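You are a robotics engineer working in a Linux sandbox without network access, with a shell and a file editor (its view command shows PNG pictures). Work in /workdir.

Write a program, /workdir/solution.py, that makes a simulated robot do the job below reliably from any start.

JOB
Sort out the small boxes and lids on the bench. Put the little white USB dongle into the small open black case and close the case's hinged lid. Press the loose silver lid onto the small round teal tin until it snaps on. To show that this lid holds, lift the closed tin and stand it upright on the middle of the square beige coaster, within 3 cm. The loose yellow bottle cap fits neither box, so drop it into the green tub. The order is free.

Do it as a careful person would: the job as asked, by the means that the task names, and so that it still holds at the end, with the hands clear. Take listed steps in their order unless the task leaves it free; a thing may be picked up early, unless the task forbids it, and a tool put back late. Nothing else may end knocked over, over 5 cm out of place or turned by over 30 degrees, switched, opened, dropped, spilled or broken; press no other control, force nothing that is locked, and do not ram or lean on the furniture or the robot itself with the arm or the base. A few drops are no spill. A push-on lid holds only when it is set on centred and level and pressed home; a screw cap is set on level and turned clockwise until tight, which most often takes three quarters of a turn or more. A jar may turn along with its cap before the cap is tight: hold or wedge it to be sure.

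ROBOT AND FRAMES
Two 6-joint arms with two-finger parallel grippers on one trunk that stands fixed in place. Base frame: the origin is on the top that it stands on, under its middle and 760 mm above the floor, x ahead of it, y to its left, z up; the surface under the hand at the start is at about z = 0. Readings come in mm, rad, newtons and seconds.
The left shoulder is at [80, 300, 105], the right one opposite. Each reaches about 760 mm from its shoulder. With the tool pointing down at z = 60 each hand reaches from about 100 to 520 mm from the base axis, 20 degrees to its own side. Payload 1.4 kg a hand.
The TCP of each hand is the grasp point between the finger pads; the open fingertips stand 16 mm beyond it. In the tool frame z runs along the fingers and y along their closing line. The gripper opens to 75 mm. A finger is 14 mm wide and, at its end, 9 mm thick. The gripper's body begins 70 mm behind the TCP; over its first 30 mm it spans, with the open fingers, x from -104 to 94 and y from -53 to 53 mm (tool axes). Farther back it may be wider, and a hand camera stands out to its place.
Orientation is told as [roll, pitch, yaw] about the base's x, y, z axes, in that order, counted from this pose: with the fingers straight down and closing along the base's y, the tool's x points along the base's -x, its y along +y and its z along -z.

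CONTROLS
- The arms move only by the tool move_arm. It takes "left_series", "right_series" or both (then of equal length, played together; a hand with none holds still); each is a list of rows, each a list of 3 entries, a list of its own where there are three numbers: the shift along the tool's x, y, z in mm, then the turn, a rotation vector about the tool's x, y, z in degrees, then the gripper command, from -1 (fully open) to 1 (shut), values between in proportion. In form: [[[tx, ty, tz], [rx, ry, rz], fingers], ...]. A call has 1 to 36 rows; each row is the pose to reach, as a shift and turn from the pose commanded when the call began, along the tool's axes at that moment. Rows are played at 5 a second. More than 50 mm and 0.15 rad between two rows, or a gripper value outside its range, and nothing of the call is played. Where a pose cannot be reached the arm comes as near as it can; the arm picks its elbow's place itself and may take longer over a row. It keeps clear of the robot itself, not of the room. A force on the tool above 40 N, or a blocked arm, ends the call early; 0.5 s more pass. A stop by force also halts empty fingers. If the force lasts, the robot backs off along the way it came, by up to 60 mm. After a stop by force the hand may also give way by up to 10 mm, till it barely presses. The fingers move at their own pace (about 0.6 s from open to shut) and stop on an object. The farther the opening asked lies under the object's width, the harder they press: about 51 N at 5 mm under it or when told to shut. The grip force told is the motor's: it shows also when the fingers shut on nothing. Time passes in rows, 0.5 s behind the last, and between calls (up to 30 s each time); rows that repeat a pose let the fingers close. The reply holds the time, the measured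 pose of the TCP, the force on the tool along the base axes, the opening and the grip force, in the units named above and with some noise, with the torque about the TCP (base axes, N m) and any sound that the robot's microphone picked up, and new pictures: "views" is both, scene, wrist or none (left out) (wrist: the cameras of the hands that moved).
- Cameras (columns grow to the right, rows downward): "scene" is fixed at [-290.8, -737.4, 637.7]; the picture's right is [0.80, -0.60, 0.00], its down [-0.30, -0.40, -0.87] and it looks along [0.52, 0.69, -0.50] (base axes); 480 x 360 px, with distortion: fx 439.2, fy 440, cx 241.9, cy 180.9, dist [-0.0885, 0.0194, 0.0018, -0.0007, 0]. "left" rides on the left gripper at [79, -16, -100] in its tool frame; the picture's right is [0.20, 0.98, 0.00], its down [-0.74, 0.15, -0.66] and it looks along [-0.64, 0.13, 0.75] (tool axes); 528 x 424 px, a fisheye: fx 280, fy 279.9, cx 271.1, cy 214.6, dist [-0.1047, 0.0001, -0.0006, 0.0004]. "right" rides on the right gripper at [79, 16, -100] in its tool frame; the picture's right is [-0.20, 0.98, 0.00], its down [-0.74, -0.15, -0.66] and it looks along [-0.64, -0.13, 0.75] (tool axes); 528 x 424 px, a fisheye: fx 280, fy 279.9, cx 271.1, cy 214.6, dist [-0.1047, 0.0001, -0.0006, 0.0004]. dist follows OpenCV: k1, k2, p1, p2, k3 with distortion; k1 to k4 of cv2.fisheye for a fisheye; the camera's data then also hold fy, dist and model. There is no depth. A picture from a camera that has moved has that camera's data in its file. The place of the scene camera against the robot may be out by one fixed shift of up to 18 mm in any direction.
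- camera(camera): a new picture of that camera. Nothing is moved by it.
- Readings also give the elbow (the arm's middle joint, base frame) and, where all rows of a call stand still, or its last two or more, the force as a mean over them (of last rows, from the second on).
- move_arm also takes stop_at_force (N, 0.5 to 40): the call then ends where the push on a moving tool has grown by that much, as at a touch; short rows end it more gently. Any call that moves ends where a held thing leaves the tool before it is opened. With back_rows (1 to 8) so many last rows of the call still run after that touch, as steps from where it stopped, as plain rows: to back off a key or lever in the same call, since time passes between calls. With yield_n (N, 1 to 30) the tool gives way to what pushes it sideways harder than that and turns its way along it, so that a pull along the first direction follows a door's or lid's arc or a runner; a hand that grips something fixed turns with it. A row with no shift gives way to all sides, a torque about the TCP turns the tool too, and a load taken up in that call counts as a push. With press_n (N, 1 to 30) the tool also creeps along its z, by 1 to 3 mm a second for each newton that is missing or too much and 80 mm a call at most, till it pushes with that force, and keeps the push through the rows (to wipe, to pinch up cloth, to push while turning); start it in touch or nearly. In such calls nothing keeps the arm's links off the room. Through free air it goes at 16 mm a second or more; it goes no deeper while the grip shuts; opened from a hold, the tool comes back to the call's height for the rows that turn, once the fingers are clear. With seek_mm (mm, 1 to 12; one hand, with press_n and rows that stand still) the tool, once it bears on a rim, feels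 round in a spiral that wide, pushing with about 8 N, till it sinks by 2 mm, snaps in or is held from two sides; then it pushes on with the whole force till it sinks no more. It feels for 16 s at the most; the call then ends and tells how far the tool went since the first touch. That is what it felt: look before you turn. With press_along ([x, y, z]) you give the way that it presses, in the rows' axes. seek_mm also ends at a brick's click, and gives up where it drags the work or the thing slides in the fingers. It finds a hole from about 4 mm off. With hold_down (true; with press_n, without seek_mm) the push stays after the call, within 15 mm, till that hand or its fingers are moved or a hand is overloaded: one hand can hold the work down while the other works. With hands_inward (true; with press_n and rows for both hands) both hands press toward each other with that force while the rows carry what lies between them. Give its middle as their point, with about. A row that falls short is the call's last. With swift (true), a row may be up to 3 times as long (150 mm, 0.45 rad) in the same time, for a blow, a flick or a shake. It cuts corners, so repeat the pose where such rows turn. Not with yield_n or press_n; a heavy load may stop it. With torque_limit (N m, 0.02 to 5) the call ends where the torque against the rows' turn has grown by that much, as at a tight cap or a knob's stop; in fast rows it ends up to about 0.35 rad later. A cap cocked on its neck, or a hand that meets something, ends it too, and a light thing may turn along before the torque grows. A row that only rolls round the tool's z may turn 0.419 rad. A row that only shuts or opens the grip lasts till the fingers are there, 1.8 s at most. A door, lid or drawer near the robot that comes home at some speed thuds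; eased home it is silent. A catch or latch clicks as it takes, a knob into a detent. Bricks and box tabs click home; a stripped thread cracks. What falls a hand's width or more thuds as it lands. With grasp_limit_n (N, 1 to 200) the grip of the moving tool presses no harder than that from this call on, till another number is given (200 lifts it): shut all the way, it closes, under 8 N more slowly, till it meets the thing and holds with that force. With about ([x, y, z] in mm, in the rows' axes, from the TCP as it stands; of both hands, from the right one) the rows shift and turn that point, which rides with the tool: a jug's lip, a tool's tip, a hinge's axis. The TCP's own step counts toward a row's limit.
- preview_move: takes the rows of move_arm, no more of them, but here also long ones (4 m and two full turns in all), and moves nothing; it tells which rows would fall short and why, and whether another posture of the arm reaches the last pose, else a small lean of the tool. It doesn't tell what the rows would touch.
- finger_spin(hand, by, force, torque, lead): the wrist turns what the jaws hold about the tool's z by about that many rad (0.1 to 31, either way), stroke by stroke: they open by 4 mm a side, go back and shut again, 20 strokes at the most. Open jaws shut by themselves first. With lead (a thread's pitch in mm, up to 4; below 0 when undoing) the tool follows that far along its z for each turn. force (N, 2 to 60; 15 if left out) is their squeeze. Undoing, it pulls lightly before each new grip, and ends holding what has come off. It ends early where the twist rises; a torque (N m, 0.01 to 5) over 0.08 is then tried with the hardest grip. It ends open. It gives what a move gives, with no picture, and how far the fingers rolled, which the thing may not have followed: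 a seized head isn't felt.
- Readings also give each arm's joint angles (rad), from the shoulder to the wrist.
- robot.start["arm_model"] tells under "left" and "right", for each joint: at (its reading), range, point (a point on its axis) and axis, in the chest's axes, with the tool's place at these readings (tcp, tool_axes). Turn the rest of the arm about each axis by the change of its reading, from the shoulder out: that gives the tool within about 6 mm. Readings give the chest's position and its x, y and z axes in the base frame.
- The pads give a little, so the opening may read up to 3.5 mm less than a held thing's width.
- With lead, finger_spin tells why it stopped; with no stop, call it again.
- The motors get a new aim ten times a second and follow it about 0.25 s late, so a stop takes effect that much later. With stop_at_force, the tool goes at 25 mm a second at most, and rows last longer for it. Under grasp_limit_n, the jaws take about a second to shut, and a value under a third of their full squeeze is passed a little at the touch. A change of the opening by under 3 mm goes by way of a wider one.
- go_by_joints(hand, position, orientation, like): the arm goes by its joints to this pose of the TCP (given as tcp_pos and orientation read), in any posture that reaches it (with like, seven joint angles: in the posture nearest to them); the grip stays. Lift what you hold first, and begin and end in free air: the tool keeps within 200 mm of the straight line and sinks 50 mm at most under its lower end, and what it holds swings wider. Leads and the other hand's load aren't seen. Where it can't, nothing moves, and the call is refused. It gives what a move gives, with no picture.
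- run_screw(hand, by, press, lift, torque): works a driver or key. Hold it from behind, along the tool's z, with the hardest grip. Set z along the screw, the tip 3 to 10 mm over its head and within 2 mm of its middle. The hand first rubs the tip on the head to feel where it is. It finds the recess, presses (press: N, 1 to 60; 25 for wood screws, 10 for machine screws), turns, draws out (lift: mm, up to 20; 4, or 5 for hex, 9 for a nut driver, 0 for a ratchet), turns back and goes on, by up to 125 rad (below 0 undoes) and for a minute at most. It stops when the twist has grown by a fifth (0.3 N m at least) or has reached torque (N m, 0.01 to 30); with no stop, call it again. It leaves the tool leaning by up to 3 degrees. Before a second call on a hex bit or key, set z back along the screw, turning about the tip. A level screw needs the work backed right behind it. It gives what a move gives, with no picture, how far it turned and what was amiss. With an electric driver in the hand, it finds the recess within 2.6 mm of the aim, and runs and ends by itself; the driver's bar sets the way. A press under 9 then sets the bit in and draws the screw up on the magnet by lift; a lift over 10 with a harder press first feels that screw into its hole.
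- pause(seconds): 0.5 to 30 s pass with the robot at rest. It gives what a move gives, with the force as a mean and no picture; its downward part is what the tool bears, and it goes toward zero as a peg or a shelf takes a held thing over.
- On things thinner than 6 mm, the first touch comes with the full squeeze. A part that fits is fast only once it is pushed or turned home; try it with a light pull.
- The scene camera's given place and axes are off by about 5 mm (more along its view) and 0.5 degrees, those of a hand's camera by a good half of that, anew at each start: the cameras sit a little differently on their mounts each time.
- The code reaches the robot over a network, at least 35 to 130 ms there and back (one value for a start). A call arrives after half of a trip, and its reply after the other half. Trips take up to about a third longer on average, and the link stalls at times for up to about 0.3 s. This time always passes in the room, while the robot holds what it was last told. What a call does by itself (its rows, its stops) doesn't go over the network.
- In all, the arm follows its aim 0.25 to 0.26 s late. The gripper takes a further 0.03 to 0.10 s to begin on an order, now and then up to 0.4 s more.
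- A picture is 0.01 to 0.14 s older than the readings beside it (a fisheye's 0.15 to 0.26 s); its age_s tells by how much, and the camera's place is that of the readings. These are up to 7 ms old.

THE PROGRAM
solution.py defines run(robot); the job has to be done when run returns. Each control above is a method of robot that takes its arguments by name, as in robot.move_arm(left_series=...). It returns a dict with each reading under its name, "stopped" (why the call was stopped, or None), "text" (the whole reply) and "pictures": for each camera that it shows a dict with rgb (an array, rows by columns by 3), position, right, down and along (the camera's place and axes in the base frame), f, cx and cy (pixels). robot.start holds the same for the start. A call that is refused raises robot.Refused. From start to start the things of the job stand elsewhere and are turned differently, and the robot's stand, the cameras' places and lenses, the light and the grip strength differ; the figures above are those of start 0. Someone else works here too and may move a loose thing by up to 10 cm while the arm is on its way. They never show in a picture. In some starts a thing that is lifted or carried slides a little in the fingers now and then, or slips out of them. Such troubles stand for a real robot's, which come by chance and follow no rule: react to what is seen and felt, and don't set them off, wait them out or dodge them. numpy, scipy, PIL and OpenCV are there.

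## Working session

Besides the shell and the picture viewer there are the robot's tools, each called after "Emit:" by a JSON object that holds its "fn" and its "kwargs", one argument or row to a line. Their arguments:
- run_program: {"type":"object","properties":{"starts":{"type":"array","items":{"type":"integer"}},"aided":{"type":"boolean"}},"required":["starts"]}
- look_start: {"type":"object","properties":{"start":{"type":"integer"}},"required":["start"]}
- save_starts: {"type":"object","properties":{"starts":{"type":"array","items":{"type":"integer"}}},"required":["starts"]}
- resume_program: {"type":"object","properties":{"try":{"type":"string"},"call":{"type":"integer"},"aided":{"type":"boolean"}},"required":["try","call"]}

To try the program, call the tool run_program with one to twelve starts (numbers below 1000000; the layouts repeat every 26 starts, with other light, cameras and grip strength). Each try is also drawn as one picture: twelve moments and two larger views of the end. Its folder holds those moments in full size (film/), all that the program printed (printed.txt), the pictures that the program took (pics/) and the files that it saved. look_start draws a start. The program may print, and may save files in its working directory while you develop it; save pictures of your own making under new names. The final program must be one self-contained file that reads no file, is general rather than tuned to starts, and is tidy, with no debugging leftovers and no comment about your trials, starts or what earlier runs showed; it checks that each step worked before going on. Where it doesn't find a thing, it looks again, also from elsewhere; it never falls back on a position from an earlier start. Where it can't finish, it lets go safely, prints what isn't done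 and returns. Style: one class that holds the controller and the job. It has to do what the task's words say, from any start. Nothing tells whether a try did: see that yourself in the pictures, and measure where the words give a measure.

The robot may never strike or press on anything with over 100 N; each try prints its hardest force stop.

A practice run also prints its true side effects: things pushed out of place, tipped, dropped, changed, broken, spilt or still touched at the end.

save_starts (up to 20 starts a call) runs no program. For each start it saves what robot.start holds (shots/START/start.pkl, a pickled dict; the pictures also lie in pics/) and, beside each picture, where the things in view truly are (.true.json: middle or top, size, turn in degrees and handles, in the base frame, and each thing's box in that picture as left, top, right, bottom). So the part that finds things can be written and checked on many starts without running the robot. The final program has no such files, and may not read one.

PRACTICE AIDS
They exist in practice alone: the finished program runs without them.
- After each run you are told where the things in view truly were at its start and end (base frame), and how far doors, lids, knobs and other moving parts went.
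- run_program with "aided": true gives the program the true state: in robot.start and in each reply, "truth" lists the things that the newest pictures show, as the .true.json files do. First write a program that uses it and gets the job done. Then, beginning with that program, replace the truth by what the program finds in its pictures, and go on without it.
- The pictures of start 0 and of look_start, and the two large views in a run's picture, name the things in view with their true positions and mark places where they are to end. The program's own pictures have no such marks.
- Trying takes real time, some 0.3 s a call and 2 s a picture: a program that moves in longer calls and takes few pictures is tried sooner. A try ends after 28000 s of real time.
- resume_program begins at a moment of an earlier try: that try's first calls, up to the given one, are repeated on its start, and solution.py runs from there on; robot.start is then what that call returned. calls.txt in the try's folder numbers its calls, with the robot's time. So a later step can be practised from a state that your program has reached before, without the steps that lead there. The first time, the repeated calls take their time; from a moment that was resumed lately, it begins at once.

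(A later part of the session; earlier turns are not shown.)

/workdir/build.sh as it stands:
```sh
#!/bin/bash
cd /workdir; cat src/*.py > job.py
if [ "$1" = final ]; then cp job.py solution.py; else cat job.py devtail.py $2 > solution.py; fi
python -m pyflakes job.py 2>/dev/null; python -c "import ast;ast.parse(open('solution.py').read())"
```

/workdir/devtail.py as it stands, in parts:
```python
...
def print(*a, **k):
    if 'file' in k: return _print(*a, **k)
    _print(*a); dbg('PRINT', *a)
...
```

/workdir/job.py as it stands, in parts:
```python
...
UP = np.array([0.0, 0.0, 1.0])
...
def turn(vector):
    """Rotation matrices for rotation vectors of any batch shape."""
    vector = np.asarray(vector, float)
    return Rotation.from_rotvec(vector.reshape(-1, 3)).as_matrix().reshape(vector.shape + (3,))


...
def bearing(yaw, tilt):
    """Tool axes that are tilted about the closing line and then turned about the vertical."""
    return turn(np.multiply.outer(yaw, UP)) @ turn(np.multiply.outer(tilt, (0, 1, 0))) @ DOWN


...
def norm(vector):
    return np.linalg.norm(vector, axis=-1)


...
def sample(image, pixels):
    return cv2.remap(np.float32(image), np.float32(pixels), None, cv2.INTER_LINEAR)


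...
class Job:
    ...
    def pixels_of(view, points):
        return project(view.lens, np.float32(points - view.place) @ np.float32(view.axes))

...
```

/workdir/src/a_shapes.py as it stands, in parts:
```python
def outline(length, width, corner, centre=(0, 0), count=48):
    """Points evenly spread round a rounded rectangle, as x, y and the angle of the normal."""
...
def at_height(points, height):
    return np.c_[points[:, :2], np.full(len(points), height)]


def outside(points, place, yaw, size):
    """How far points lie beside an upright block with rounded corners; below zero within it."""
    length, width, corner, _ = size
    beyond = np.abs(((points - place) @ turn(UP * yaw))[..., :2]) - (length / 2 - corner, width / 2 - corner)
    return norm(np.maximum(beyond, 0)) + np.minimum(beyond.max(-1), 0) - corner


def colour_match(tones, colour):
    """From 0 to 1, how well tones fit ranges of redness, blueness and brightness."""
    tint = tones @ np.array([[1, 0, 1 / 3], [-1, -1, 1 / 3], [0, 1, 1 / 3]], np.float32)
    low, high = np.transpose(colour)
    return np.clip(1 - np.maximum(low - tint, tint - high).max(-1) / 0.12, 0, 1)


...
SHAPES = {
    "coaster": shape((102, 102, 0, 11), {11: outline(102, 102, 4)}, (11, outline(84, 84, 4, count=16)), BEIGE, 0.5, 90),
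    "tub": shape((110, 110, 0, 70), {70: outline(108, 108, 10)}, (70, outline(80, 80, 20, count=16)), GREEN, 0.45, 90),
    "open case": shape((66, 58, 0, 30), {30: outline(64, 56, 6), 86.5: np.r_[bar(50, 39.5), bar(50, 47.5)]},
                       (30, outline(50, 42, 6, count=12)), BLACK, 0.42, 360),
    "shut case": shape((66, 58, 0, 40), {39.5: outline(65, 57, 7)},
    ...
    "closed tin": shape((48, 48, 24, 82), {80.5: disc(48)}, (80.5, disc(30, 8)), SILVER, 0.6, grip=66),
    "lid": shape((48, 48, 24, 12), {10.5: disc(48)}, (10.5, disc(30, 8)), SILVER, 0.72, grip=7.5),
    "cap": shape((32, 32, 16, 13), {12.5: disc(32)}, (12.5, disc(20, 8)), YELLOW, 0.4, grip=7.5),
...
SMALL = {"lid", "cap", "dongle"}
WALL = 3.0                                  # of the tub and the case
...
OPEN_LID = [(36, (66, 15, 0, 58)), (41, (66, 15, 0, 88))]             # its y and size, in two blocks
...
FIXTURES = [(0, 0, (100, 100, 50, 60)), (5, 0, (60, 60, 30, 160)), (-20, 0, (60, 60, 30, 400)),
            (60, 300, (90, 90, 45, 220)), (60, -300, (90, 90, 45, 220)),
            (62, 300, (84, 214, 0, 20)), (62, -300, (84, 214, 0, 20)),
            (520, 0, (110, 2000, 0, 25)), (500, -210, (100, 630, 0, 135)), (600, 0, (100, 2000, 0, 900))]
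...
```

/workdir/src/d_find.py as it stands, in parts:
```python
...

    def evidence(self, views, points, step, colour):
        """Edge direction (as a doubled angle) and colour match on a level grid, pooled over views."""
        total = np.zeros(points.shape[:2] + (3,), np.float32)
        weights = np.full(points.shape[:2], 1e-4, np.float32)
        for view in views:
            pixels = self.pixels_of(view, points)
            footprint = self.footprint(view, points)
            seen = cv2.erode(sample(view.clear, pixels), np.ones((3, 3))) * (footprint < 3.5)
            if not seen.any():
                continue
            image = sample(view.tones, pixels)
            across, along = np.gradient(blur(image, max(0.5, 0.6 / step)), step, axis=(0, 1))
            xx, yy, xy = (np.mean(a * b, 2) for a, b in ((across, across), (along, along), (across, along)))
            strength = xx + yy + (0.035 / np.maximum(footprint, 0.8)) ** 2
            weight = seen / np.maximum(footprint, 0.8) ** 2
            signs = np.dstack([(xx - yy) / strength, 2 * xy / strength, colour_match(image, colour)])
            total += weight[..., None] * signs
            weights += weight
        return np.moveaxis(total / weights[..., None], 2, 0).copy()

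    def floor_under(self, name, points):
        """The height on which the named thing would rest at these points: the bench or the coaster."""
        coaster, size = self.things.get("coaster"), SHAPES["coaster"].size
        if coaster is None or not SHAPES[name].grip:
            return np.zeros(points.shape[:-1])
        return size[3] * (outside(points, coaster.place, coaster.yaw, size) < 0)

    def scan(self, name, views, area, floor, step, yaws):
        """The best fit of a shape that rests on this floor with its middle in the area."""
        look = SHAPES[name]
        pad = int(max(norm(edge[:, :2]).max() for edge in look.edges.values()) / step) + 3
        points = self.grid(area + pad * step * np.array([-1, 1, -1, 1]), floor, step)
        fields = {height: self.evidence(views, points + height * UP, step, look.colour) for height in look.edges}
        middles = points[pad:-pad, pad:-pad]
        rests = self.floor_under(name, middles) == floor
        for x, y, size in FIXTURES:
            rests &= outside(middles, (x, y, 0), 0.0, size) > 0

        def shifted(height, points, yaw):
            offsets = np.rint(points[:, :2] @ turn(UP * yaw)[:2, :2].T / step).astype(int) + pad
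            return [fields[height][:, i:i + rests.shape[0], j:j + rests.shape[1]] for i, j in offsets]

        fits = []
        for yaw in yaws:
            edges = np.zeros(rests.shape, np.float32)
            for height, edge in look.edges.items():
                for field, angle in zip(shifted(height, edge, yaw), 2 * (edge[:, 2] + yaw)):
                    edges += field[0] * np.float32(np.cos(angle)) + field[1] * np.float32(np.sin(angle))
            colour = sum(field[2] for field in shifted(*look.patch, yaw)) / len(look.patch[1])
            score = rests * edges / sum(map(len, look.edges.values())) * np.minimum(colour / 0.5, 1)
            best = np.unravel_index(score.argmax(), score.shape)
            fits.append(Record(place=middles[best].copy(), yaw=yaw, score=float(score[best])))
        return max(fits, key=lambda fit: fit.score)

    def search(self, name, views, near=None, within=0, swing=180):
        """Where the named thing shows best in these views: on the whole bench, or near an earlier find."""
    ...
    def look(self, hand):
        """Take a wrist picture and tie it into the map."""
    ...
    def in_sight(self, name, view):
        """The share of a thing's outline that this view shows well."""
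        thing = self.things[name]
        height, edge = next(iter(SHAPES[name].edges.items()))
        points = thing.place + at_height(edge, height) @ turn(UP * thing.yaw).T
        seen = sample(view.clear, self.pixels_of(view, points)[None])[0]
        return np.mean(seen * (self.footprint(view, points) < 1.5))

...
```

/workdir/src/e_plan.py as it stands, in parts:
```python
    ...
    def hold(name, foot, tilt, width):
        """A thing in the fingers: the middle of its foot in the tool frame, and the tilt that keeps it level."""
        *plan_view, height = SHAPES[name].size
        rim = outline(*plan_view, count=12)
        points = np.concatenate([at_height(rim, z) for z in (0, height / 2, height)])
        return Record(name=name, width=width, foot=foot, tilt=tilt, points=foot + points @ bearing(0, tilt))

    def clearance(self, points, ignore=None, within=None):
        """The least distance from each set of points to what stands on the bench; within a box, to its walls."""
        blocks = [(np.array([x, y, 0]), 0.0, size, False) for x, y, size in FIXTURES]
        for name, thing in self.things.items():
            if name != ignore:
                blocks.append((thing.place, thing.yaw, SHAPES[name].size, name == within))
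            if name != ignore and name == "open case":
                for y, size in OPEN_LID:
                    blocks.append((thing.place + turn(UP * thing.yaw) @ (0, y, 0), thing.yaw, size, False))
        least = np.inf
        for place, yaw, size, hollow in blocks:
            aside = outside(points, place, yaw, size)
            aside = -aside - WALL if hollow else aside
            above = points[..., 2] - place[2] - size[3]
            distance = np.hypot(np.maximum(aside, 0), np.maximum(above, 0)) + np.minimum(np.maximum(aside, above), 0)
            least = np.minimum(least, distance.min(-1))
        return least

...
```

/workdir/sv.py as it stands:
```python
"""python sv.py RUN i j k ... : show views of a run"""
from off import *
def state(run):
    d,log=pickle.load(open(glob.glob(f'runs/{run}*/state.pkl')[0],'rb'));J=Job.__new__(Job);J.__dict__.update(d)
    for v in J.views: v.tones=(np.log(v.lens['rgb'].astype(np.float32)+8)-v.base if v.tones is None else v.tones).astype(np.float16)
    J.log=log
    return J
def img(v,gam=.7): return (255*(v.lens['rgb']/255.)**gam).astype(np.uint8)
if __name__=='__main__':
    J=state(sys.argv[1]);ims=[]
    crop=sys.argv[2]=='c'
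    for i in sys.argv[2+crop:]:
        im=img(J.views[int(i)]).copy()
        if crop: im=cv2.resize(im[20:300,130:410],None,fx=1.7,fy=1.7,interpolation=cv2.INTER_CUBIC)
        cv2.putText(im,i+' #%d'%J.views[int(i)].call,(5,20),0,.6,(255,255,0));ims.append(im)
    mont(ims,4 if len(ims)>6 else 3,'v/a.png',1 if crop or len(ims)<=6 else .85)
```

View /workdir/v/a.png

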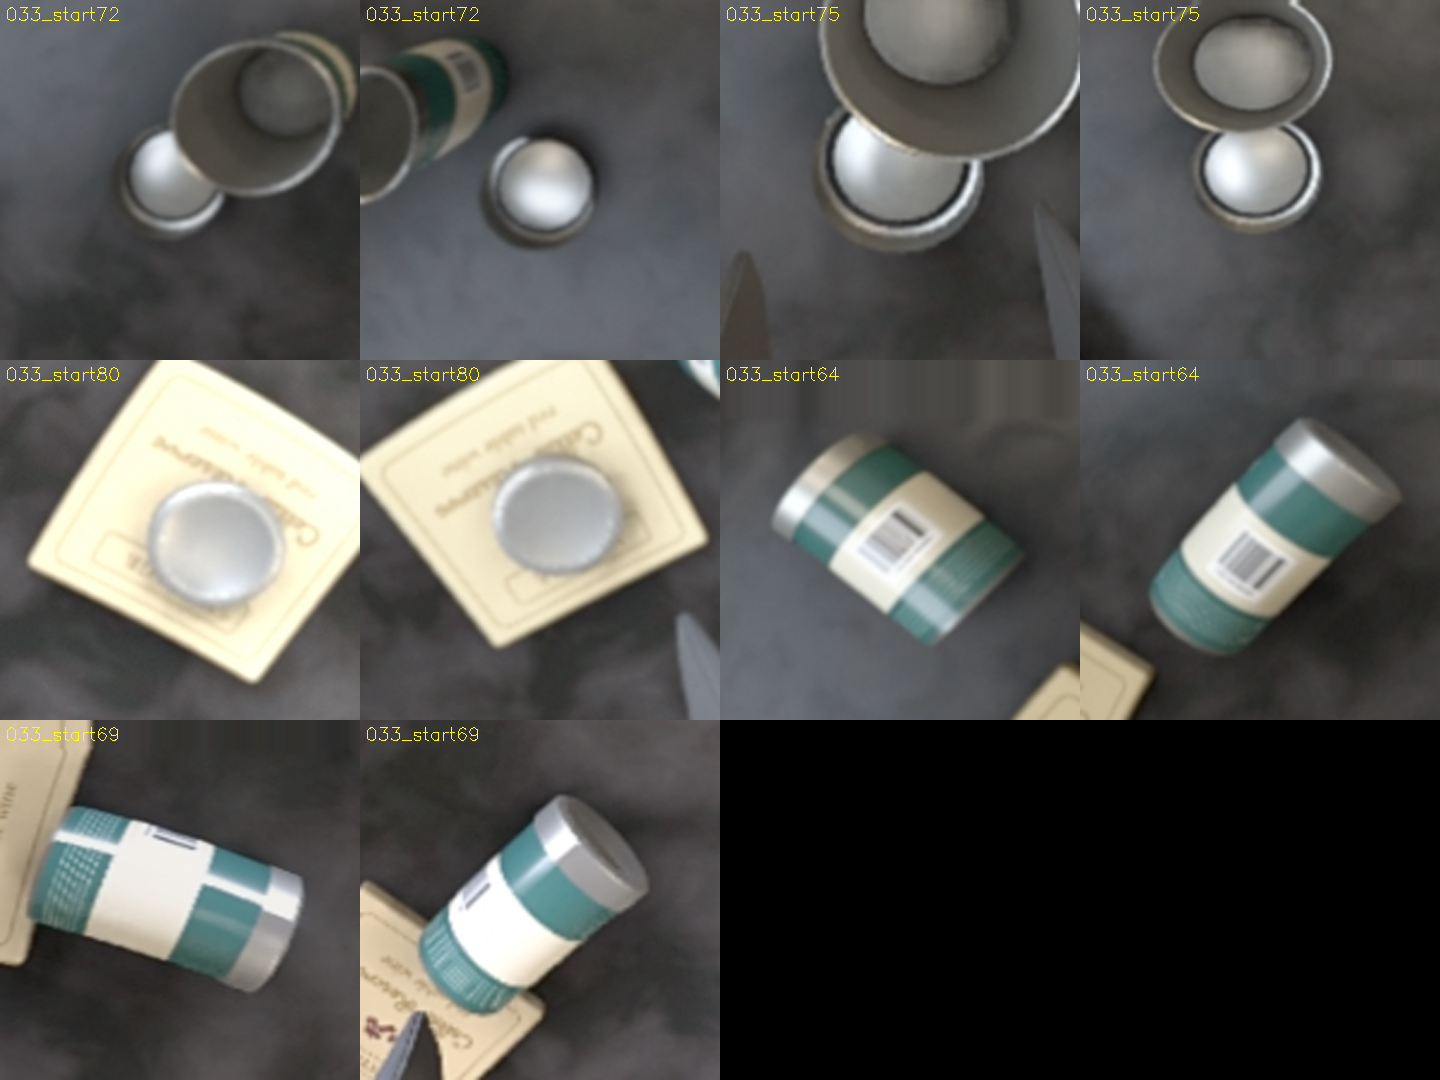

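```bash
cd /workdir && python - <<'E'
def sub(f,a,b):
    f='src/'+f;s=open(f).read();assert s.count(a)==1,(f,a,s.count(a));open(f,'w').write(s.replace(a,b))
sub('d_find.py','''    def evidence(self, views, points, step, colour):
        """Edge direction (as a doubled angle) and colour match on a level grid, pooled over views."""
''','''    def blocks(self, ignore=None):
        """The things on the bench as upright blocks: name, place, yaw and size."""
        for name, thing in self.things.items():
            if name != ignore:
                yield name, thing.place, thing.yaw, SHAPES[name].size
            if name != ignore and name == "open case":
                for y, size in OPEN_LID:
                    yield "case lid", thing.place + turn(UP * thing.yaw) @ (0, y, 0), thing.yaw, size

    def unhidden(self, name, view):
        """Mask of where a view could show the named thing; the boxes can hide a small one."""
        mask = view.clear.copy()
        for other, place, yaw, size in self.blocks("coaster"):
            if name in SMALL and other not in SMALL:
                corners = self.pixels_of(view, place + hull(size) @ turn(UP * yaw).T)
                cv2.fillConvexPoly(mask, cv2.convexHull(corners.astype(np.int32)), 0)
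        return mask

    def evidence(self, name, views, points, step):
        """Edge direction (as a doubled angle) and colour match on a level grid, pooled over views."""
''')
sub('d_find.py','''cv2.erode(sample(view.clear, pixels), np.ones((3, 3)))''','''cv2.erode(sample(self.unhidden(name, view), pixels), np.ones((3, 3)))''')
sub('d_find.py','''colour_match(image, colour)])''','''colour_match(image, SHAPES[name].colour)])''')
sub('d_find.py','''self.evidence(views, points + height * UP, step, look.colour)''','''self.evidence(name, views, points + height * UP, step)''')
sub('d_find.py','''seen = sample(view.clear, self.pixels_of(view, points)[None])[0]''','''seen = sample(self.unhidden(name, view), self.pixels_of(view, points)[None])[0]''')
sub('a_shapes.py','''def outside(''','''def hull(size):
    """Points round the foot, the waist and the top of an upright block with rounded corners."""
    *plan_view, height = size
    return np.concatenate([at_height(outline(*plan_view, count=24), z) for z in (0, height / 2, height)])


def outside(''')
sub('e_plan.py','''        *plan_view, height = SHAPES[name].size
        rim = outline(*plan_view, count=12)
        points = np.concatenate([at_height(rim, z) for z in (0, height / 2, height)])
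        return Record(name=name, width=width, foot=foot, tilt=tilt, points=foot + points @ bearing(0, tilt))
''','''        points = foot + hull(SHAPES[name].size) @ bearing(0, tilt)
        return Record(name=name, width=width, foot=foot, tilt=tilt, points=points)
''')
s=open('src/e_plan.py').read()
a=s.index('        blocks = [(np.array([x, y, 0])');b=s.index('            above = points')
s=s[:a]+'''        fixtures = [("fixture", np.array([x, y, 0]), 0.0, size) for x, y, size in FIXTURES]
        least = np.inf
        for name, place, yaw, size in [*fixtures, *self.blocks(ignore)]:
            aside = outside(points, place, yaw, size)
            aside = -aside - WALL if name == within else aside
'''+s[b:]
open('src/e_plan.py','w').write(s)
sub('a_shapes.py','''SILVER, 0.72, grip=7.5)''','''SILVER, 0.55, grip=7.5)''')
E
./build.sh dev; cat > t30.py <<'E'
from sv import *
area=np.array([50.0, 460.0, -600.0, 500.0])
for r in sys.argv[2:]:
    J=state(r)
    if sys.argv[1]=='first': V=J.views[:16 if r>'031' else 14];T=J.views[len(V)].things
    else: V=J.views[-16:];T=J.things
    J.things={k:v for k,v in T.items() if k not in SMALL};o=[]
    for n in ('lid','dongle') if sys.argv[1]=='first' else ('lid',):
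        J.__dict__.pop('floor_under',None)
        t=J.search(n,V)
        yaws=np.radians(np.arange(0,360,12)) if n=='dongle' else [0]
        J.floor_under=lambda name,p:1.*(norm((p-t.place)[...,:2])<45)
        f=J.scan(n,V,area,0,1.5,yaws)
        f=J.scan(n,V,np.repeat(f.place[:2],2)+4*np.array([-1,1,-1,1]),0,.4,f.yaw+np.radians([-4,0,4]))
        o.append('%s %.2f@%d,%d/%.2f@%d,%d'%(n,t.score,*t.place[:2],f.score,*f.place[:2]))
    print(r,' '.join(o),flush=True)
E
(python t30.py first 031_start99 031_start95 031_start90 031_start112 030_start98 030_start87 030_start89 029_start73 > t30a.txt &); python t30.py last 033_start72 033_start75 033_start80 032_start91 032_start94;  python t30.py first 029_start80 029_start83 028_start69 028_start71; sleep 10; cat t30a.txt
```

```text
033_start72 lid 0.77@269,-185/0.31@327,28
033_start75 lid 0.80@215,-259/0.31@322,-31
033_start80 lid 0.70@224,-74/0.29@332,484
032_start91 lid 0.26@398,-4/0.27@422,-380
032_start94 lid 0.27@206,-462/0.31@203,-571
029_start80 lid 0.97@328,-227/0.31@224,-315 dongle 0.76@218,120/0.26@109,257Traceback (most recent call last):
  File "/workdir/t30.py", line 4, in <module>
    J=state(r)
  File "/workdir/sv.py", line 4, in state
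    d,log=pickle.load(open(glob.glob(f'runs/{run}*/state.pkl')[0],'rb'));J=Job.__new__(Job);J.__dict__.update(d)
                           ~~~~~~~~~~~~~~~~~~~~~~~~~~~~~~~~~~~^^^
IndexError: list index out of range
Traceback (most recent call last):
  File "/workdir/t30.py", line 4, in <module>
    J=state(r)
  File "/workdir/sv.py", line 4, in state
    d,log=pickle.load(open(glob.glob(f'runs/{run}*/state.pkl')[0],'rb'));J=Job.__new__(Job);J.__dict__.update(d)
                           ~~~~~~~~~~~~~~~~~~~~~~~~~~~~~~~~~~~^^^
IndexError: list index out of range
```

```bash
cd /workdir && ls && cat build.sh && cat x11.py && wc -l src/*.py && ls runs | tail -20
```

```text
ba0.py
brief.py
build.sh
cam.py
crop.py
devtail.py
e1.py
e2.py
e3.py
e4.py
explib.py
fing.py
fing2.py
fit0.py
fit1.py
job.py
kin.py
mont.py
mounts.pkl
off.py
pics
runs
shots
solution.py
src
src_v1
src_v2
start0
sv.py
t1.py
t10.py
t10_1.txt
t10_2.txt
t10_3.txt
t10_4.txt
t11.py
t12.py
t13.py
t14.py
t15.py
t16.py
t17.py
t18.py
t19.py
t2.py
t20.py
t21.py
t22.py
t23.py
t24.py
t24a.txt
t24b.txt
t25.py
t26.py
t27.py
t28.py
t29.py
t3.py
t30.py
t30a.txt
t4.py
t5.py
t6.py
t7.py
t8.py
t9.py
tab.py
v
x1.py
x10.py
x11.py
x2.py
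x3.py
x4.py
x5.py
x6.py
x7.py
x8.py
x9.py
#!/bin/bash
cd /workdir; cat src/*.py > job.py
if [ "$1" = final ]; then cp job.py solution.py; else cat job.py devtail.py $2 > solution.py; fi
python -m pyflakes job.py 2>/dev/null; python -c "import ast;ast.parse(open('solution.py').read())"

def EXPERIMENT(J):
    rng = np.random.default_rng(int(abs(J.reading['left_tcp_pos'][1]) * 10 + J.reading['right_tcp_pos'][2] * 1000))
    todo = {'lid', 'closed tin'}
    inner = J.robot.r
    class Drop:
        def __getattr__(s, name): return getattr(inner, name)
        def move_arm(s, **k):
            h = 'left' if 'left_series' in k else 'right'; held = J.arms[h].held; rows = k[h + '_series']
            if held and held.name in todo and any(f.name == 'travel' for f in traceback.extract_stack()):
                todo.discard(held.name); n = len(rows); i = int(rng.uniform(.15, .8) * n)
                rows += [list(rows[-1]) for _ in range(max(0, min(36, i + 9) - n))]
                for r in rows[i:i + 3]: r[2] = -0.5
                dbg('INJECT', held.name, i, n)
            return inner.move_arm(**k)
    J.robot.r = Drop()
    J.run()
   99 src/a_head.py
  109 src/a_shapes.py
   92 src/b_kin.py
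  200 src/c_map.py
  218 src/d_find.py
  130 src/e_plan.py
  158 src/f_move.py
  208 src/g_job.py
 1214 total
031_start112
031_start115
031_start90
031_start91
031_start92
031_start93
031_start94
031_start95
031_start96
031_start97
031_start99
032_start115
032_start91
032_start94
033_start64
033_start66
033_start69
033_start72
033_start75
033_start80
```

```bash
cd /workdir && cat src/a_head.py src/a_shapes.py src/b_kin.py src/c_map.py
```

```text
"""Sort the small boxes and lids on the bench.

The joint readings are off by degrees, so the program first calibrates both arms against the
grain of the bench, as their wrist cameras see it. All poses are then in that calibrated frame
(mm and rad, bench at z = 0). Each step looks at its things afresh and checks its own outcome.
"""
import re
from itertools import product
from types import SimpleNamespace as Record

import cv2
import numpy as np
from scipy import sparse
from scipy.optimize import least_squares
from scipy.spatial.transform import Rotation

HANDS = ("right", "left")
MIRROR = {"right": 1, "left": -1}
JOINTS = [0, 1, 3, 4, 5, 6]                 # the entries of a joint reading that move
DOWN = np.diag([-1.0, 1.0, -1.0])           # tool axes at zero roll, pitch and yaw
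UP = np.array([0.0, 0.0, 1.0])
OPEN = 75.0                                 # widest gap of the fingers
TIP = 16.0                                  # how far the fingertips stand beyond the TCP

# Spread of an arm's flaws: joint offsets, joint give per N m, lean and shift of the base,
# shift of the tool. PLAY is what the joints differ by from one stop to the next.
FLAWS = np.array([0.05] * 6 + [0.007] * 6 + [0.02] * 2 + [4.0] * 3 + [0.7] * 3)
PLAY = 0.002
SOFTNESS = np.array([2.0, 2.1, 2.6, 30, 30, 30]) / 1000     # rad per N m by which a joint trails its aim

# Finger edges that the right camera sees: side, then two ends as x, y from the pad, z.
FINGER_EDGES = np.array([
    [1, 9, 2.1, 8.9, 9, 5.8, -12.3], [1, 9, 7.4, -18.1, 9.5, 23.1, -57.1],
    [1, -10.2, 0, 9.8, -35.6, 0, -36.8], [-1, 9, 1.2, 8.8, 9, 5, -13.4],
    [-1, 9, 6.7, -18.7, 10, 19.1, -51.8], [-1, -9, 0, 9.8, -41.5, 0, -34],
    [1, 8.5, 0.1, 10.8, 8.5, 1.2, 11], [-1, 8.5, -0.3, 11, 8.5, 0.7, 11.2]])
# Sections through a finger: z, least x, greatest x, thickness.
FINGER = np.array([[TIP, -7, 9, 9], [9, -15, 9, 9], [2, -23, 9, 9], [-6, -32, 10, 11], [-15, -42, 10, 14],
                   [-24, -52, 10, 16], [-33, -62, 10, 19], [-42, -72, 11, 23], [-51, -83, 12, 28],
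                   [-60, -93, 12, 29], [-70, -104, 12, 30]])

BENCH = (-60.0, 465.0, -660.0, 660.0)       # x and y range that is mapped
GRAIN = 1.5                                 # mm per pixel of a map


def turn(vector):
    """Rotation matrices for rotation vectors of any batch shape."""
    vector = np.asarray(vector, float)
    return Rotation.from_rotvec(vector.reshape(-1, 3)).as_matrix().reshape(vector.shape + (3,))


def turn_between(start, end):
    """Rotation vectors, in base axes, that take the axes start to the axes end."""
    change = end @ np.swapaxes(start, -1, -2)
    return Rotation.from_matrix(change.reshape(-1, 3, 3)).as_rotvec().reshape(change.shape[:-1])


def bearing(yaw, tilt):
    """Tool axes that are tilted about the closing line and then turned about the vertical."""
    return turn(np.multiply.outer(yaw, UP)) @ turn(np.multiply.outer(tilt, (0, 1, 0))) @ DOWN


def rotate(axes, vector):
    return (axes @ np.asarray(vector, float)[..., None])[..., 0]


def squared_up(axes):
    u, _, vt = np.linalg.svd(np.asarray(axes, float))
    return u @ vt


def norm(vector):
    return np.linalg.norm(vector, axis=-1)


def blur(image, sigma):
    return cv2.GaussianBlur(np.float32(image), (0, 0), sigma)


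def sample(image, pixels):
    return cv2.remap(np.float32(image), np.float32(pixels), None, cv2.INTER_LINEAR)


def peak_offset(before, at, after):
    """Where the parabola through three neighbouring values has its top."""
    return 0.5 * (before - after) / np.minimum(before + after - 2 * at, -1e-9)


def project(lens, local):
    """Fisheye pixels of points given in the camera's axes."""
    k1, k2, k3, k4, fx, fy, cx, cy = map(float, (*lens["dist"], lens["f"], lens["fy"], lens["cx"], lens["cy"]))
    x, y, z = np.moveaxis(local, -1, 0)
    radius = np.sqrt(x * x + y * y) + 1e-9
    angle = np.minimum(np.arctan2(radius, z), 1.5)
    square = angle * angle
    scale = angle * (1 + square * (k1 + square * (k2 + square * (k3 + square * k4)))) / radius
    return np.stack([x * scale * fx + cx, y * scale * fy + cy], -1)


def outline(length, width, corner, centre=(0, 0), count=48):
    """Points evenly spread round a rounded rectangle, as x, y and the angle of the normal."""
    angle = np.linspace(0, 2 * np.pi, 361) + 1e-6
    normal = np.c_[np.cos(angle), np.sin(angle)]
    path = corner * normal + np.sign(normal) * (length / 2 - corner, width / 2 - corner) + centre
    run = np.r_[0, np.cumsum(norm(np.diff(path, axis=0)))]
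    spots = (np.arange(count) + 0.5) / count * run[-1]
    return np.stack([np.interp(spots, run, values) for values in (path[:, 0], path[:, 1], angle)], 1)


def disc(diameter, count=48):
    return outline(diameter, diameter, diameter / 2, count=count)


def bar(length, y, count=10):
    """Points along an edge that runs along x, in the form of an outline."""
    return np.c_[np.linspace(-length / 2, length / 2, count), np.full(count, y), np.full(count, np.pi / 2)]


def at_height(points, height):
    return np.c_[points[:, :2], np.full(len(points), height)]


def hull(size):
    """Points round the foot, the waist and the top of an upright block with rounded corners."""
    *plan_view, height = size
    return np.concatenate([at_height(outline(*plan_view, count=24), z) for z in (0, height / 2, height)])


def outside(points, place, yaw, size):
    """How far points lie beside an upright block with rounded corners; below zero within it."""
    length, width, corner, _ = size
    beyond = np.abs(((points - place) @ turn(UP * yaw))[..., :2]) - (length / 2 - corner, width / 2 - corner)
    return norm(np.maximum(beyond, 0)) + np.minimum(beyond.max(-1), 0) - corner


def colour_match(tones, colour):
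    """From 0 to 1, how well tones fit ranges of redness, blueness and brightness."""
    tint = tones @ np.array([[1, 0, 1 / 3], [-1, -1, 1 / 3], [0, 1, 1 / 3]], np.float32)
    low, high = np.transpose(colour)
    return np.clip(1 - np.maximum(low - tint, tint - high).max(-1) / 0.12, 0, 1)


def shape(size, edges, patch, colour, least, period=0, grip=None):
    """What a thing looks like and how it is held.

    size: length, width, corner radius and height. edges: outlines by their height. patch: a height
    and points that show its colour. colour: ranges of redness, blueness and brightness, as logarithms
    against the bench. least: the score that counts as found. period: the turn, in degrees, after
    which it looks the same (0 if round). grip: the height at which it is pinched across its width.
    """
    return Record(size=size, edges=edges, patch=patch, colour=colour, least=least, period=period, grip=grip)


ANY = [(-9, 9)] * 3
WHITE = [(-0.25, 0.25), (-0.3, 0.3), (0.6, 9)]
SILVER = [(-0.25, 0.25), (-0.3, 0.3), (0.25, 9)]
BLACK = [(-0.4, 0.4), (-0.5, 0.5), (-9, 0.2)]
YELLOW = [(-0.2, 0.5), (-9, -0.6), (0.2, 9)]
BEIGE = [(-0.1, 0.35), (-0.8, -0.15), (0.4, 9)]
GREEN = [(-2, -0.2), (-2, -0.12), (-2, 2)]
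TEAL = [(-9, -0.3), (-0.25, 0.4), (-2, 2)]
SHAPES = {
    "coaster": shape((102, 102, 0, 11), {11: outline(102, 102, 4)}, (11, outline(84, 84, 4, count=16)), BEIGE, 0.5, 90),
    "tub": shape((110, 110, 0, 70), {70: outline(108, 108, 10)}, (70, outline(80, 80, 20, count=16)), GREEN, 0.45, 90),
    "open case": shape((66, 58, 0, 30), {30: outline(64, 56, 6), 86.5: np.r_[bar(50, 39.5), bar(50, 47.5)]},
                       (30, outline(50, 42, 6, count=12)), BLACK, 0.42, 360),
    "shut case": shape((66, 58, 0, 40), {39.5: outline(65, 57, 7)},
                       (39.5, outline(50, 42, 6, count=12)), BLACK, 0.42, 180),
    "open tin": shape((46, 46, 23, 78), {78: disc(45)}, (78, disc(30, 4)), ANY, 0.45),
    "closed tin": shape((48, 48, 24, 82), {80.5: disc(48)}, (80.5, disc(30, 8)), SILVER, 0.6, grip=66),
    "lid": shape((48, 48, 24, 12), {10.5: disc(48)}, (10.5, disc(30, 8)), SILVER, 0.55, grip=7.5),
    "cap": shape((32, 32, 16, 13), {12.5: disc(32)}, (12.5, disc(20, 8)), YELLOW, 0.4, grip=7.5),
    "dongle": shape((34, 14, 1, 8), {7: np.r_[outline(17, 14, 1, (-3, 0), 24), outline(12, 12, 0.5, (11.5, 0), 16)]},
                    (7, outline(11, 8, 1, (-3, 0), 8)), WHITE, 0.55, 360, grip=6.5),
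}
CASES = ("open case", "shut case")
SMALL = {"lid", "cap", "dongle"}
WALL = 3.0                                  # of the tub and the case
HINGE = np.array([0.0, 29.0, 30.0])         # in the frame of the case
OPEN_LID = [(36, (66, 15, 0, 58)), (41, (66, 15, 0, 88))]             # its y and size, in two blocks
LID_SEAT = 70.0                             # height of the lid's lower edge on the closed tin
TALLEST = 93.0                              # the closed tin on the coaster
# What never moves, as x, y and size: the camera pole, the arms' feet and plates, the rail, its sockets, the wall.
FIXTURES = [(0, 0, (100, 100, 50, 60)), (5, 0, (60, 60, 30, 160)), (-20, 0, (60, 60, 30, 400)),
            (60, 300, (90, 90, 45, 220)), (60, -300, (90, 90, 45, 220)),
            (62, 300, (84, 214, 0, 20)), (62, -300, (84, 214, 0, 20)),
            (520, 0, (110, 2000, 0, 25)), (500, -210, (100, 630, 0, 135)), (600, 0, (100, 2000, 0, 900))]

# Postures as radius, heading, height, yaw, pitch and roll.
FACING_WALL = (300, 0, 250, 0, -50, 0)
SURVEY = np.array([(230, -25, 150, 0, 0, 0), (200, 15, 150, 0, 0, 0), (200, 55, 150, 0, 0, 0),
                   (260, 50, 150, 0, 0, 0), (310, 55, 150, 60, 0, 0), (330, 30, 145, -70, 0, 0),
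                   (330, 10, 150, 75, 0, -20), (320, -10, 150, -20, 0, 0)])
PARK = (220, -20, 160, 0, 0, 0)
CRUISE = np.arange(40.0, 220.0, 12.0)       # heights at which a hand may cross the bench
YAWS = np.radians(np.arange(0, 360, 15))
TILTS = np.radians([0, 12, -12, -24, -36])  # about the closing line, so that the pads stay upright
PINCH = np.array([2.0, 0.0, TIP - 6])       # the point between the ends of the pads
LEEWAY = 15.0                               # by how much the fingers open wider than a thing
UNFIT = -5.0                                # the merit below which a plan is not followed
# Ways to pinch the dongle: degrees off square, width, shift along it, and loss of merit.
DONGLE_GRIPS = [(0, 14, 0, 0.0), (15, 14, 0, 0.9), (-15, 14, 0, 0.9), (90, 29, 3, 1.3)]
HOOK = np.radians(-18)                      # the slant at which the lid is hooked over the rim
# Its way from there: shift toward its low side, height, and what is left of the slant.
HOOKING = [(2, 79.4, 1), (-2, 79.4, 1), (-5, 79.4, 1), (-6, 76.5, 0.83), (-7, 75.5, 0.45), (-8, 74.3, 0)]
ROUNDS = 7                                  # how often the job is taken up, setbacks included


class Job:
    """The controller of both arms and the job that they do."""

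    def __init__(self, robot):
        self.robot = robot
        self.reading = robot.start
        self.setbacks = (RuntimeError, ValueError, robot.Refused)
        self.arms = {hand: self.describe_arm(hand) for hand in HANDS}
        self.views = []                     # wrist pictures with their camera poses
        self.matches = {}                   # rays to the same spots of the bench, by pair of views
        self.things = {}                    # what stands on the bench, by name
        self.lifted = set()                 # names of the things that a hand has held
        self.dongle_stowed = self.snapped = self.lid_pressed = self.lid_proven = False

    # ------------------------------------------------------------------ kinematics

    def describe_arm(self, hand):
        """The nominal geometry of an arm and its camera, with the state that is kept for it."""
        model = self.reading["arm_model"][hand]
        chest = np.array(self.reading["chest position"], float)
        picture = self.reading["pictures"][hand]
        place, axes = self.read_pose(hand)
        camera = squared_up(np.transpose([picture[key] for key in ("right", "down", "along")]))
        axis = np.array(model["axis"])[JOINTS]
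        return Record(
            at=np.array(model["at"])[JOINTS], limits=np.array(model["range"])[JOINTS],
            point=np.array(model["point"])[JOINTS] + chest, axis=axis / norm(axis)[:, None],
            tcp=np.array(model["tcp"]) + chest, axes=squared_up(np.transpose(model["tool_axes"])),
            eye=axes.T @ (picture["position"] - place), eye_axes=axes.T @ camera,
            flaws=np.zeros(len(FLAWS)), aim=(place, axes), opening=OPEN, held=None, mounted=False)

    def read_pose(self, hand):
        angles = self.reading[hand + "_orientation"]
        return (np.array(self.reading[hand + "_tcp_pos"], float),
                Rotation.from_euler("xyz", angles).as_matrix() @ DOWN)

    def read_joints(self, hand):
        return np.array(self.reading[hand + "_joint angles"], float)[JOINTS]

    def read_gap(self, hand):
        return self.reading[hand + "_finger_gap"]

    def chain(self, hand, q):
        """Tool place and axes, joint points and joint axes of the flawless arm."""
        arm = self.arms[hand]
        turns = turn(arm.axis * (q - arm.at)[..., None])
        axes, shift = np.eye(3), np.zeros(q.shape[:-1] + (3,))
        points, directions = [], []
        for i in range(6):
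            points.append(axes @ arm.point[i] + shift)
            axes = axes @ turns[..., i, :, :]
            directions.append(axes @ arm.axis[i])
            shift = points[-1] - axes @ arm.point[i]
        return axes @ arm.tcp + shift, axes @ arm.axes, np.stack(points, -2), np.stack(directions, -2)

    def tool_pose(self, hand, q, flaws=None):
        """Where the tool truly is at the joint readings q."""
        arm = self.arms[hand]
        flaws = arm.flaws if flaws is None else flaws
        place, _, points, directions = self.chain(hand, q)
        ends = np.concatenate([points[..., 1:, :], place[..., None, :]], -2)
        weights = np.array([0.0, 12.0, 9.0, 4.0, 0.0, 9.0])[:, None]
        beyond = np.triu(np.ones((6, 6)))
        levers = beyond @ (weights * (points + ends) / 2) - beyond @ weights * points
        load = np.sum(np.cross(levers, -UP) * directions, -1) / 1000
        place, axes, _, _ = self.chain(hand, q + flaws[..., :6] + flaws[..., 6:12] * load)
        lean = turn(flaws[..., 12:14] @ np.eye(2, 3))
        foot = arm.point[0] * (1, 1, 0)
        place = place + rotate(axes, flaws[..., 17:20])
        return foot + rotate(lean, place - foot) + flaws[..., 14:17], lean @ axes

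    def solve(self, hand, place, axes, q=None):
        """Joint readings that give true tool poses, and how far they stay inside their limits."""
        arm = self.arms[hand]
        place = np.broadcast_to(place, np.broadcast_shapes(np.shape(place), axes.shape[:-1]))
        if q is None:
            offset = place - arm.point[0]
            q = arm.at * (0, 1, 1, 1, 1, 0) + np.arctan2(offset[..., 1:2], offset[..., :1]) * np.eye(6)[0]
        q = np.broadcast_to(q, place.shape[:-1] + (6,))
        for _ in range(25):
            now, now_axes = self.tool_pose(hand, q)
            miss = np.concatenate([place - now, 200 * turn_between(now_axes, axes)], -1)
            if norm(miss).max() < 0.02:
                break
            tcp, _, points, directions = self.chain(hand, q + arm.flaws[:6])
            slopes = np.concatenate([np.cross(directions, tcp[..., None, :] - points), 200 * directions], -1)
            normal = slopes @ np.swapaxes(slopes, -1, -2) + 25 * np.eye(6)
            step = np.linalg.solve(normal, slopes @ miss[..., None])[..., 0]
            q = q + step / np.maximum(1, np.abs(step).max(-1, keepdims=True) / 0.4)
        margin = np.minimum(q - arm.limits[:, 0], arm.limits[:, 1] - q).min(-1)
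        return q, np.where(norm(miss) < 0.5, margin, -1.0)

    # ------------------------------------------------------------------ calibration

    def fit_camera_mount(self, hand, picture):
        """Place the camera on its hand, from the outline of the fingers against the wall."""
        arm = self.arms[hand]
        along = np.linspace(0, 1, 10)[:, None]
        side = np.repeat(FINGER_EDGES[:, 0] * MIRROR[hand], len(along))

        def edge_points(shift):
            start, end = FINGER_EDGES[:, None, 1:4], FINGER_EDGES[:, None, 4:]
            points = (start + (along + shift) * (end - start)).reshape(-1, 3)
            points[:, 1] = side * (points[:, 1] + self.read_gap(hand) / 2)
            return points

        def pixels(mount, points):
            return project(picture, (points - arm.eye - mount[:3]) @ arm.eye_axes @ turn(mount[3:]))

        points = edge_points(0)
        inside = np.c_[np.full(len(side), 4), side * (self.read_gap(hand) / 2 + 3), np.full(len(side), -20)]
        is_tip = points[:, 2] > 10
        image = blur(picture["rgb"], 0.7)
        spread = np.array([3.0] * 3 + [0.004] * 3)
        mount = np.zeros(6)
        for reach in (25, 12, 12, 8, 4, 4):
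            guess = pixels(mount, points)
            tangent = pixels(mount, edge_points(0.01)) - guess
            normal = tangent[:, ::-1] * (-1, 1) / norm(tangent)[:, None]
            normal *= np.sign(np.sum((guess - pixels(mount, inside)) * normal, 1))[:, None]
            offsets = np.arange(reach, -reach - 0.1, -0.5)
            profile = sample(image, guess[:, None] + offsets[:, None] * normal[:, None])
            slope = norm(profile[:, 2:] - profile[:, :-2])
            middle = slope[:, 1:-1]
            peaks = (middle >= slope[:, 2:]) & (middle > slope[:, :-2])
            peaks &= middle > np.maximum(6, 0.4 * slope.max(1))[:, None]
            rows, first = np.arange(len(points)), peaks.argmax(1) + 1
            fine = peak_offset(slope[rows, first - 1], slope[rows, first], slope[rows, first + 1])
            found = guess + normal * (offsets[first + 1] - 0.5 * fine)[:, None]
            used = peaks.any(1) & ~(is_tip & (reach > 8))

            def misfit(trial):
                return np.r_[np.sum((pixels(trial, points) - found) * normal, 1) * used / 0.5, trial / spread]

            mount = least_squares(misfit, mount, loss="soft_l1", x_scale=spread).x
        if np.sum(used & (np.abs(misfit(mount)[:len(used)]) < 2)) < 0.6 * len(used):
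            return False
        arm.eye, arm.eye_axes = arm.eye + mount[:3], arm.eye_axes @ turn(mount[3:])
        return True

    def camera_pose(self, hand, q, flaws=None):
        arm = self.arms[hand]
        place, axes = self.tool_pose(hand, q, flaws)
        return place + axes @ arm.eye, axes @ arm.eye_axes

    def finger_points(self, gap, side):
        """Corners of the sections of one finger, in the tool frame."""
        z, back, front, thick = FINGER.T
        return np.concatenate([np.c_[x, side * (gap / 2 + y), z] for x in (back, front) for y in (0 * z, thick)])

    def add_view(self, hand, picture):
        """Keep a wrist picture, with masks of where it shows the room and the bare bench."""
        arm = self.arms[hand]
        rgb = picture["rgb"].astype(np.float32)
        rows, columns = np.indices(rgb.shape[:2])
        hidden = (np.hypot(columns - picture["cx"], rows - picture["cy"]) > 0.95 * picture["f"]).astype(np.uint8)
        hidden[rows > picture["cy"] + 0.3 * picture["f"]] = 1
        parts = [self.finger_points(self.read_gap(hand), side) for side in (-1, 1)]
        for part in parts + ([arm.held.points] if arm.held else []):
            corners = project(picture, (part - arm.eye) @ arm.eye_axes)
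            cv2.fillConvexPoly(hidden, cv2.convexHull(corners.astype(np.int32)), 1)
        clear = cv2.erode(1 - hidden, np.ones((5, 5)), borderValue=0)
        smooth = blur(rgb, 1.5)
        tint = smooth / (smooth.sum(2, keepdims=True) + 10)
        grey = smooth.mean(2)
        dark = (clear > 0) & (grey < np.percentile(grey[clear > 0], 50))
        odd = (norm(tint - np.median(tint[dark], 0)) > 0.09) | (grey > 135)
        tones = np.log(rgb + 8)
        view = Record(hand=hand, lens=picture, q=self.read_joints(hand), play=np.zeros(6), grain=None,
                      tones=np.float16(tones - np.median(tones[dark], 0)), clear=clear,
                      bare=cv2.erode(clear * ~odd, np.ones((7, 7))))
        view.place, view.axes = self.camera_pose(hand, view.q)
        self.views.append(view)
        return view

    @staticmethod
    def grid(area, height, step):
        x, y = np.meshgrid(np.arange(area[0], area[1], step), np.arange(area[2], area[3], step), indexing="ij")
        return np.stack([x, y, np.full_like(x, height)], -1)

    @staticmethod
    def pixels_of(view, points):
        return project(view.lens, np.float32(points - view.place) @ np.float32(view.axes))

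    @staticmethod
    def footprint(view, points):
        """Length on a level plane that one pixel covers at these points."""
        x, y, z = np.moveaxis(np.float32(view.place - points), -1, 0)
        return (x * x + y * y + z * z) / np.maximum(z, 1) / float(view.lens["f"])

    def map_grain(self, view):
        """The grain of the bench in this view, as seen from straight above."""
        points = self.grid(BENCH, 0.0, GRAIN)
        pixels = self.pixels_of(view, points)
        shade = sample(view.tones, pixels).mean(2)
        valid = (sample(view.bare, pixels) > 0.99) & (self.footprint(view, points) < 2.6)
        fine, coarse = (blur(shade * valid, sigma) / (blur(valid, sigma) + 1e-3) for sigma in (1, 5))
        view.grain = Record(image=np.float16((fine - coarse) * valid), valid=valid, place=view.place, axes=view.axes)

    @staticmethod
    def match_grain(one, other, search, half=14, step=18):
        """Rays of two views, each in its camera's axes, that meet the same spots of the bench."""
        shared = cv2.blur(np.float32(one.valid & other.valid), (2 * half + 1,) * 2)
        patches, scene = np.float32(one.image), np.float32(other.image)
        edge = half + search
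        found = []
        for i, j in np.argwhere(shared[edge:-edge:step, edge:-edge:step] > 0.85) * step + edge:
            fit = cv2.matchTemplate(scene[i - edge:i + edge + 1, j - edge:j + edge + 1],
                                    patches[i - half:i + half + 1, j - half:j + half + 1], cv2.TM_CCOEFF_NORMED)
            k, m = np.unravel_index(fit.argmax(), fit.shape)
            if fit[k, m] > 0.6 and 0 < k < 2 * search and 0 < m < 2 * search:
                found.append([[i, j], [i + k - search + peak_offset(*fit[k - 1:k + 2, m]),
                                       j + m - search + peak_offset(*fit[k, m - 1:m + 2])]])
        if len(found) < 7:
            return None
        spots = np.array(found) * GRAIN + (BENCH[0], BENCH[2])
        _, agree = cv2.findHomography(spots[:, 0], spots[:, 1], cv2.RANSAC, 2.0)
        if agree is None or agree.sum() < 7:
            return None
        spots = spots[agree[:, 0] > 0] @ np.eye(2, 3)
        return np.stack([(spots[:, k] - grain.place) @ grain.axes for k, grain in enumerate((one, other))], 1)

    def link_views(self, fresh, search):
        """Match each fresh view with those that overlap it most, of both hands."""
        for i in fresh:
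            self.map_grain(self.views[i])
        self.matches = {pair: rays for pair, rays in self.matches.items() if not set(pair) & set(fresh)}
        for i in fresh:
            view = self.views[i]
            overlap = [np.count_nonzero(view.grain.valid & other.grain.valid) for other in self.views]
            ranked = [j for j in np.argsort(overlap)[::-1] if j != i]
            for j in ranked[:5] + [j for j in ranked if self.views[j].hand != view.hand][:2]:
                if (i, j) not in self.matches and (j, i) not in self.matches:
                    rays = self.match_grain(view.grain, self.views[j].grain, search)
                    if rays is not None:
                        self.matches[i, j] = rays

    def match_misfit(self):
        """How far matched rays miss each other on the bench, and its slope by each camera's pose."""
        pairs = np.concatenate([np.tile(pair, (len(rays), 1)) for pair, rays in self.matches.items()])
        place = np.array([view.place for view in self.views])[pairs]
        rays = rotate(np.array([view.axes for view in self.views])[pairs], np.concatenate(list(self.matches.values())))
        rays *= -place[..., 2:] / rays[..., 2:]
        heights = place[..., 2].sum(1)
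        sign = (480 / heights)[:, None] * (1, -1)      # a misfit in mm alone would pull the cameras down
        misfit = np.sum(sign[..., None] * (place + rays)[..., :2], 1)
        by_shift = sign[..., None, None] * (np.eye(2, 3) - (rays[..., :2] / rays[..., 2:])[..., None] * UP)
        by_turn = np.cross(rays[..., None, :], by_shift)
        by_shift[..., 2] -= (misfit / heights[:, None])[:, None]
        rows, columns = np.broadcast_arrays(np.arange(misfit.size).reshape(-1, 1, 2, 1),
                                            6 * pairs[..., None, None] + np.arange(6))
        slopes = np.concatenate([by_shift, by_turn], -1)
        return misfit, sparse.csr_matrix((slopes.ravel(), (rows.ravel(), columns.ravel())),
                                         (misfit.size, 6 * len(self.views)))

    def adjust(self, tolerances):
        """Fit the arms' flaws and each view's joint play to all matches of the grain."""
        count, size = len(self.views), len(FLAWS)
        spread = np.r_[FLAWS, FLAWS, np.full(6 * count, PLAY)]
        nudges = np.r_[np.zeros((1, size)), np.diag(FLAWS) * 1e-3][:, None]
        for tolerance in tolerances if self.matches else ():
            poses = np.zeros((6 * count, len(spread)))
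            for k, hand in enumerate(HANDS):
                own = [i for i, view in enumerate(self.views) if view.hand == hand]
                if not own:
                    continue
                q = np.array([self.views[i].q + self.views[i].play for i in own])
                place, axes = self.camera_pose(hand, q, self.arms[hand].flaws + nudges)
                slopes = np.concatenate([place[1:] - place[0], turn_between(axes[0], axes[1:])], -1) * 1e3
                for n, i in enumerate(own):
                    poses[6 * i:6 * i + 6, k * size:(k + 1) * size] = slopes[:, n].T
                    poses[6 * i:6 * i + 6, 2 * size + 6 * i:2 * size + 6 * i + 6] = slopes[:6, n].T * PLAY / FLAWS[:6]
            misfit, slopes = self.match_misfit()
            weight = np.repeat(1 / (1 + (norm(misfit) / tolerance) ** 2), 2)
            state = np.concatenate([self.arms[hand].flaws for hand in HANDS] + [view.play for view in self.views])
            normal = poses.T @ ((slopes.T @ sparse.diags(weight) @ slopes) @ poses) + np.eye(len(spread))
            pull = poses.T @ (slopes.T @ (weight * misfit.ravel())) + state / spread
            state = state - spread * np.linalg.solve(normal, pull)
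            for k, hand in enumerate(HANDS):
                self.arms[hand].flaws = state[k * size:(k + 1) * size]
            for view, play in zip(self.views, state[2 * size:].reshape(-1, 6)):
                view.play = play
                view.place, view.axes = self.camera_pose(view.hand, view.q + play)

    def calibrate(self):
        """Bring all views so far into one frame; tell whether the grain bears it out."""
        for search, loose in ((24, 20), (10, 5), (3, 1)):
            self.link_views(range(len(self.views)), search)
            self.adjust((loose, loose, 2, 0.8, 0.8))
        linked = [self.views[i].hand for i in set(np.ravel(list(self.matches)))]
        return all(linked.count(hand) >= 5 for hand in HANDS) and np.median(norm(self.match_misfit()[0])) < 1
```

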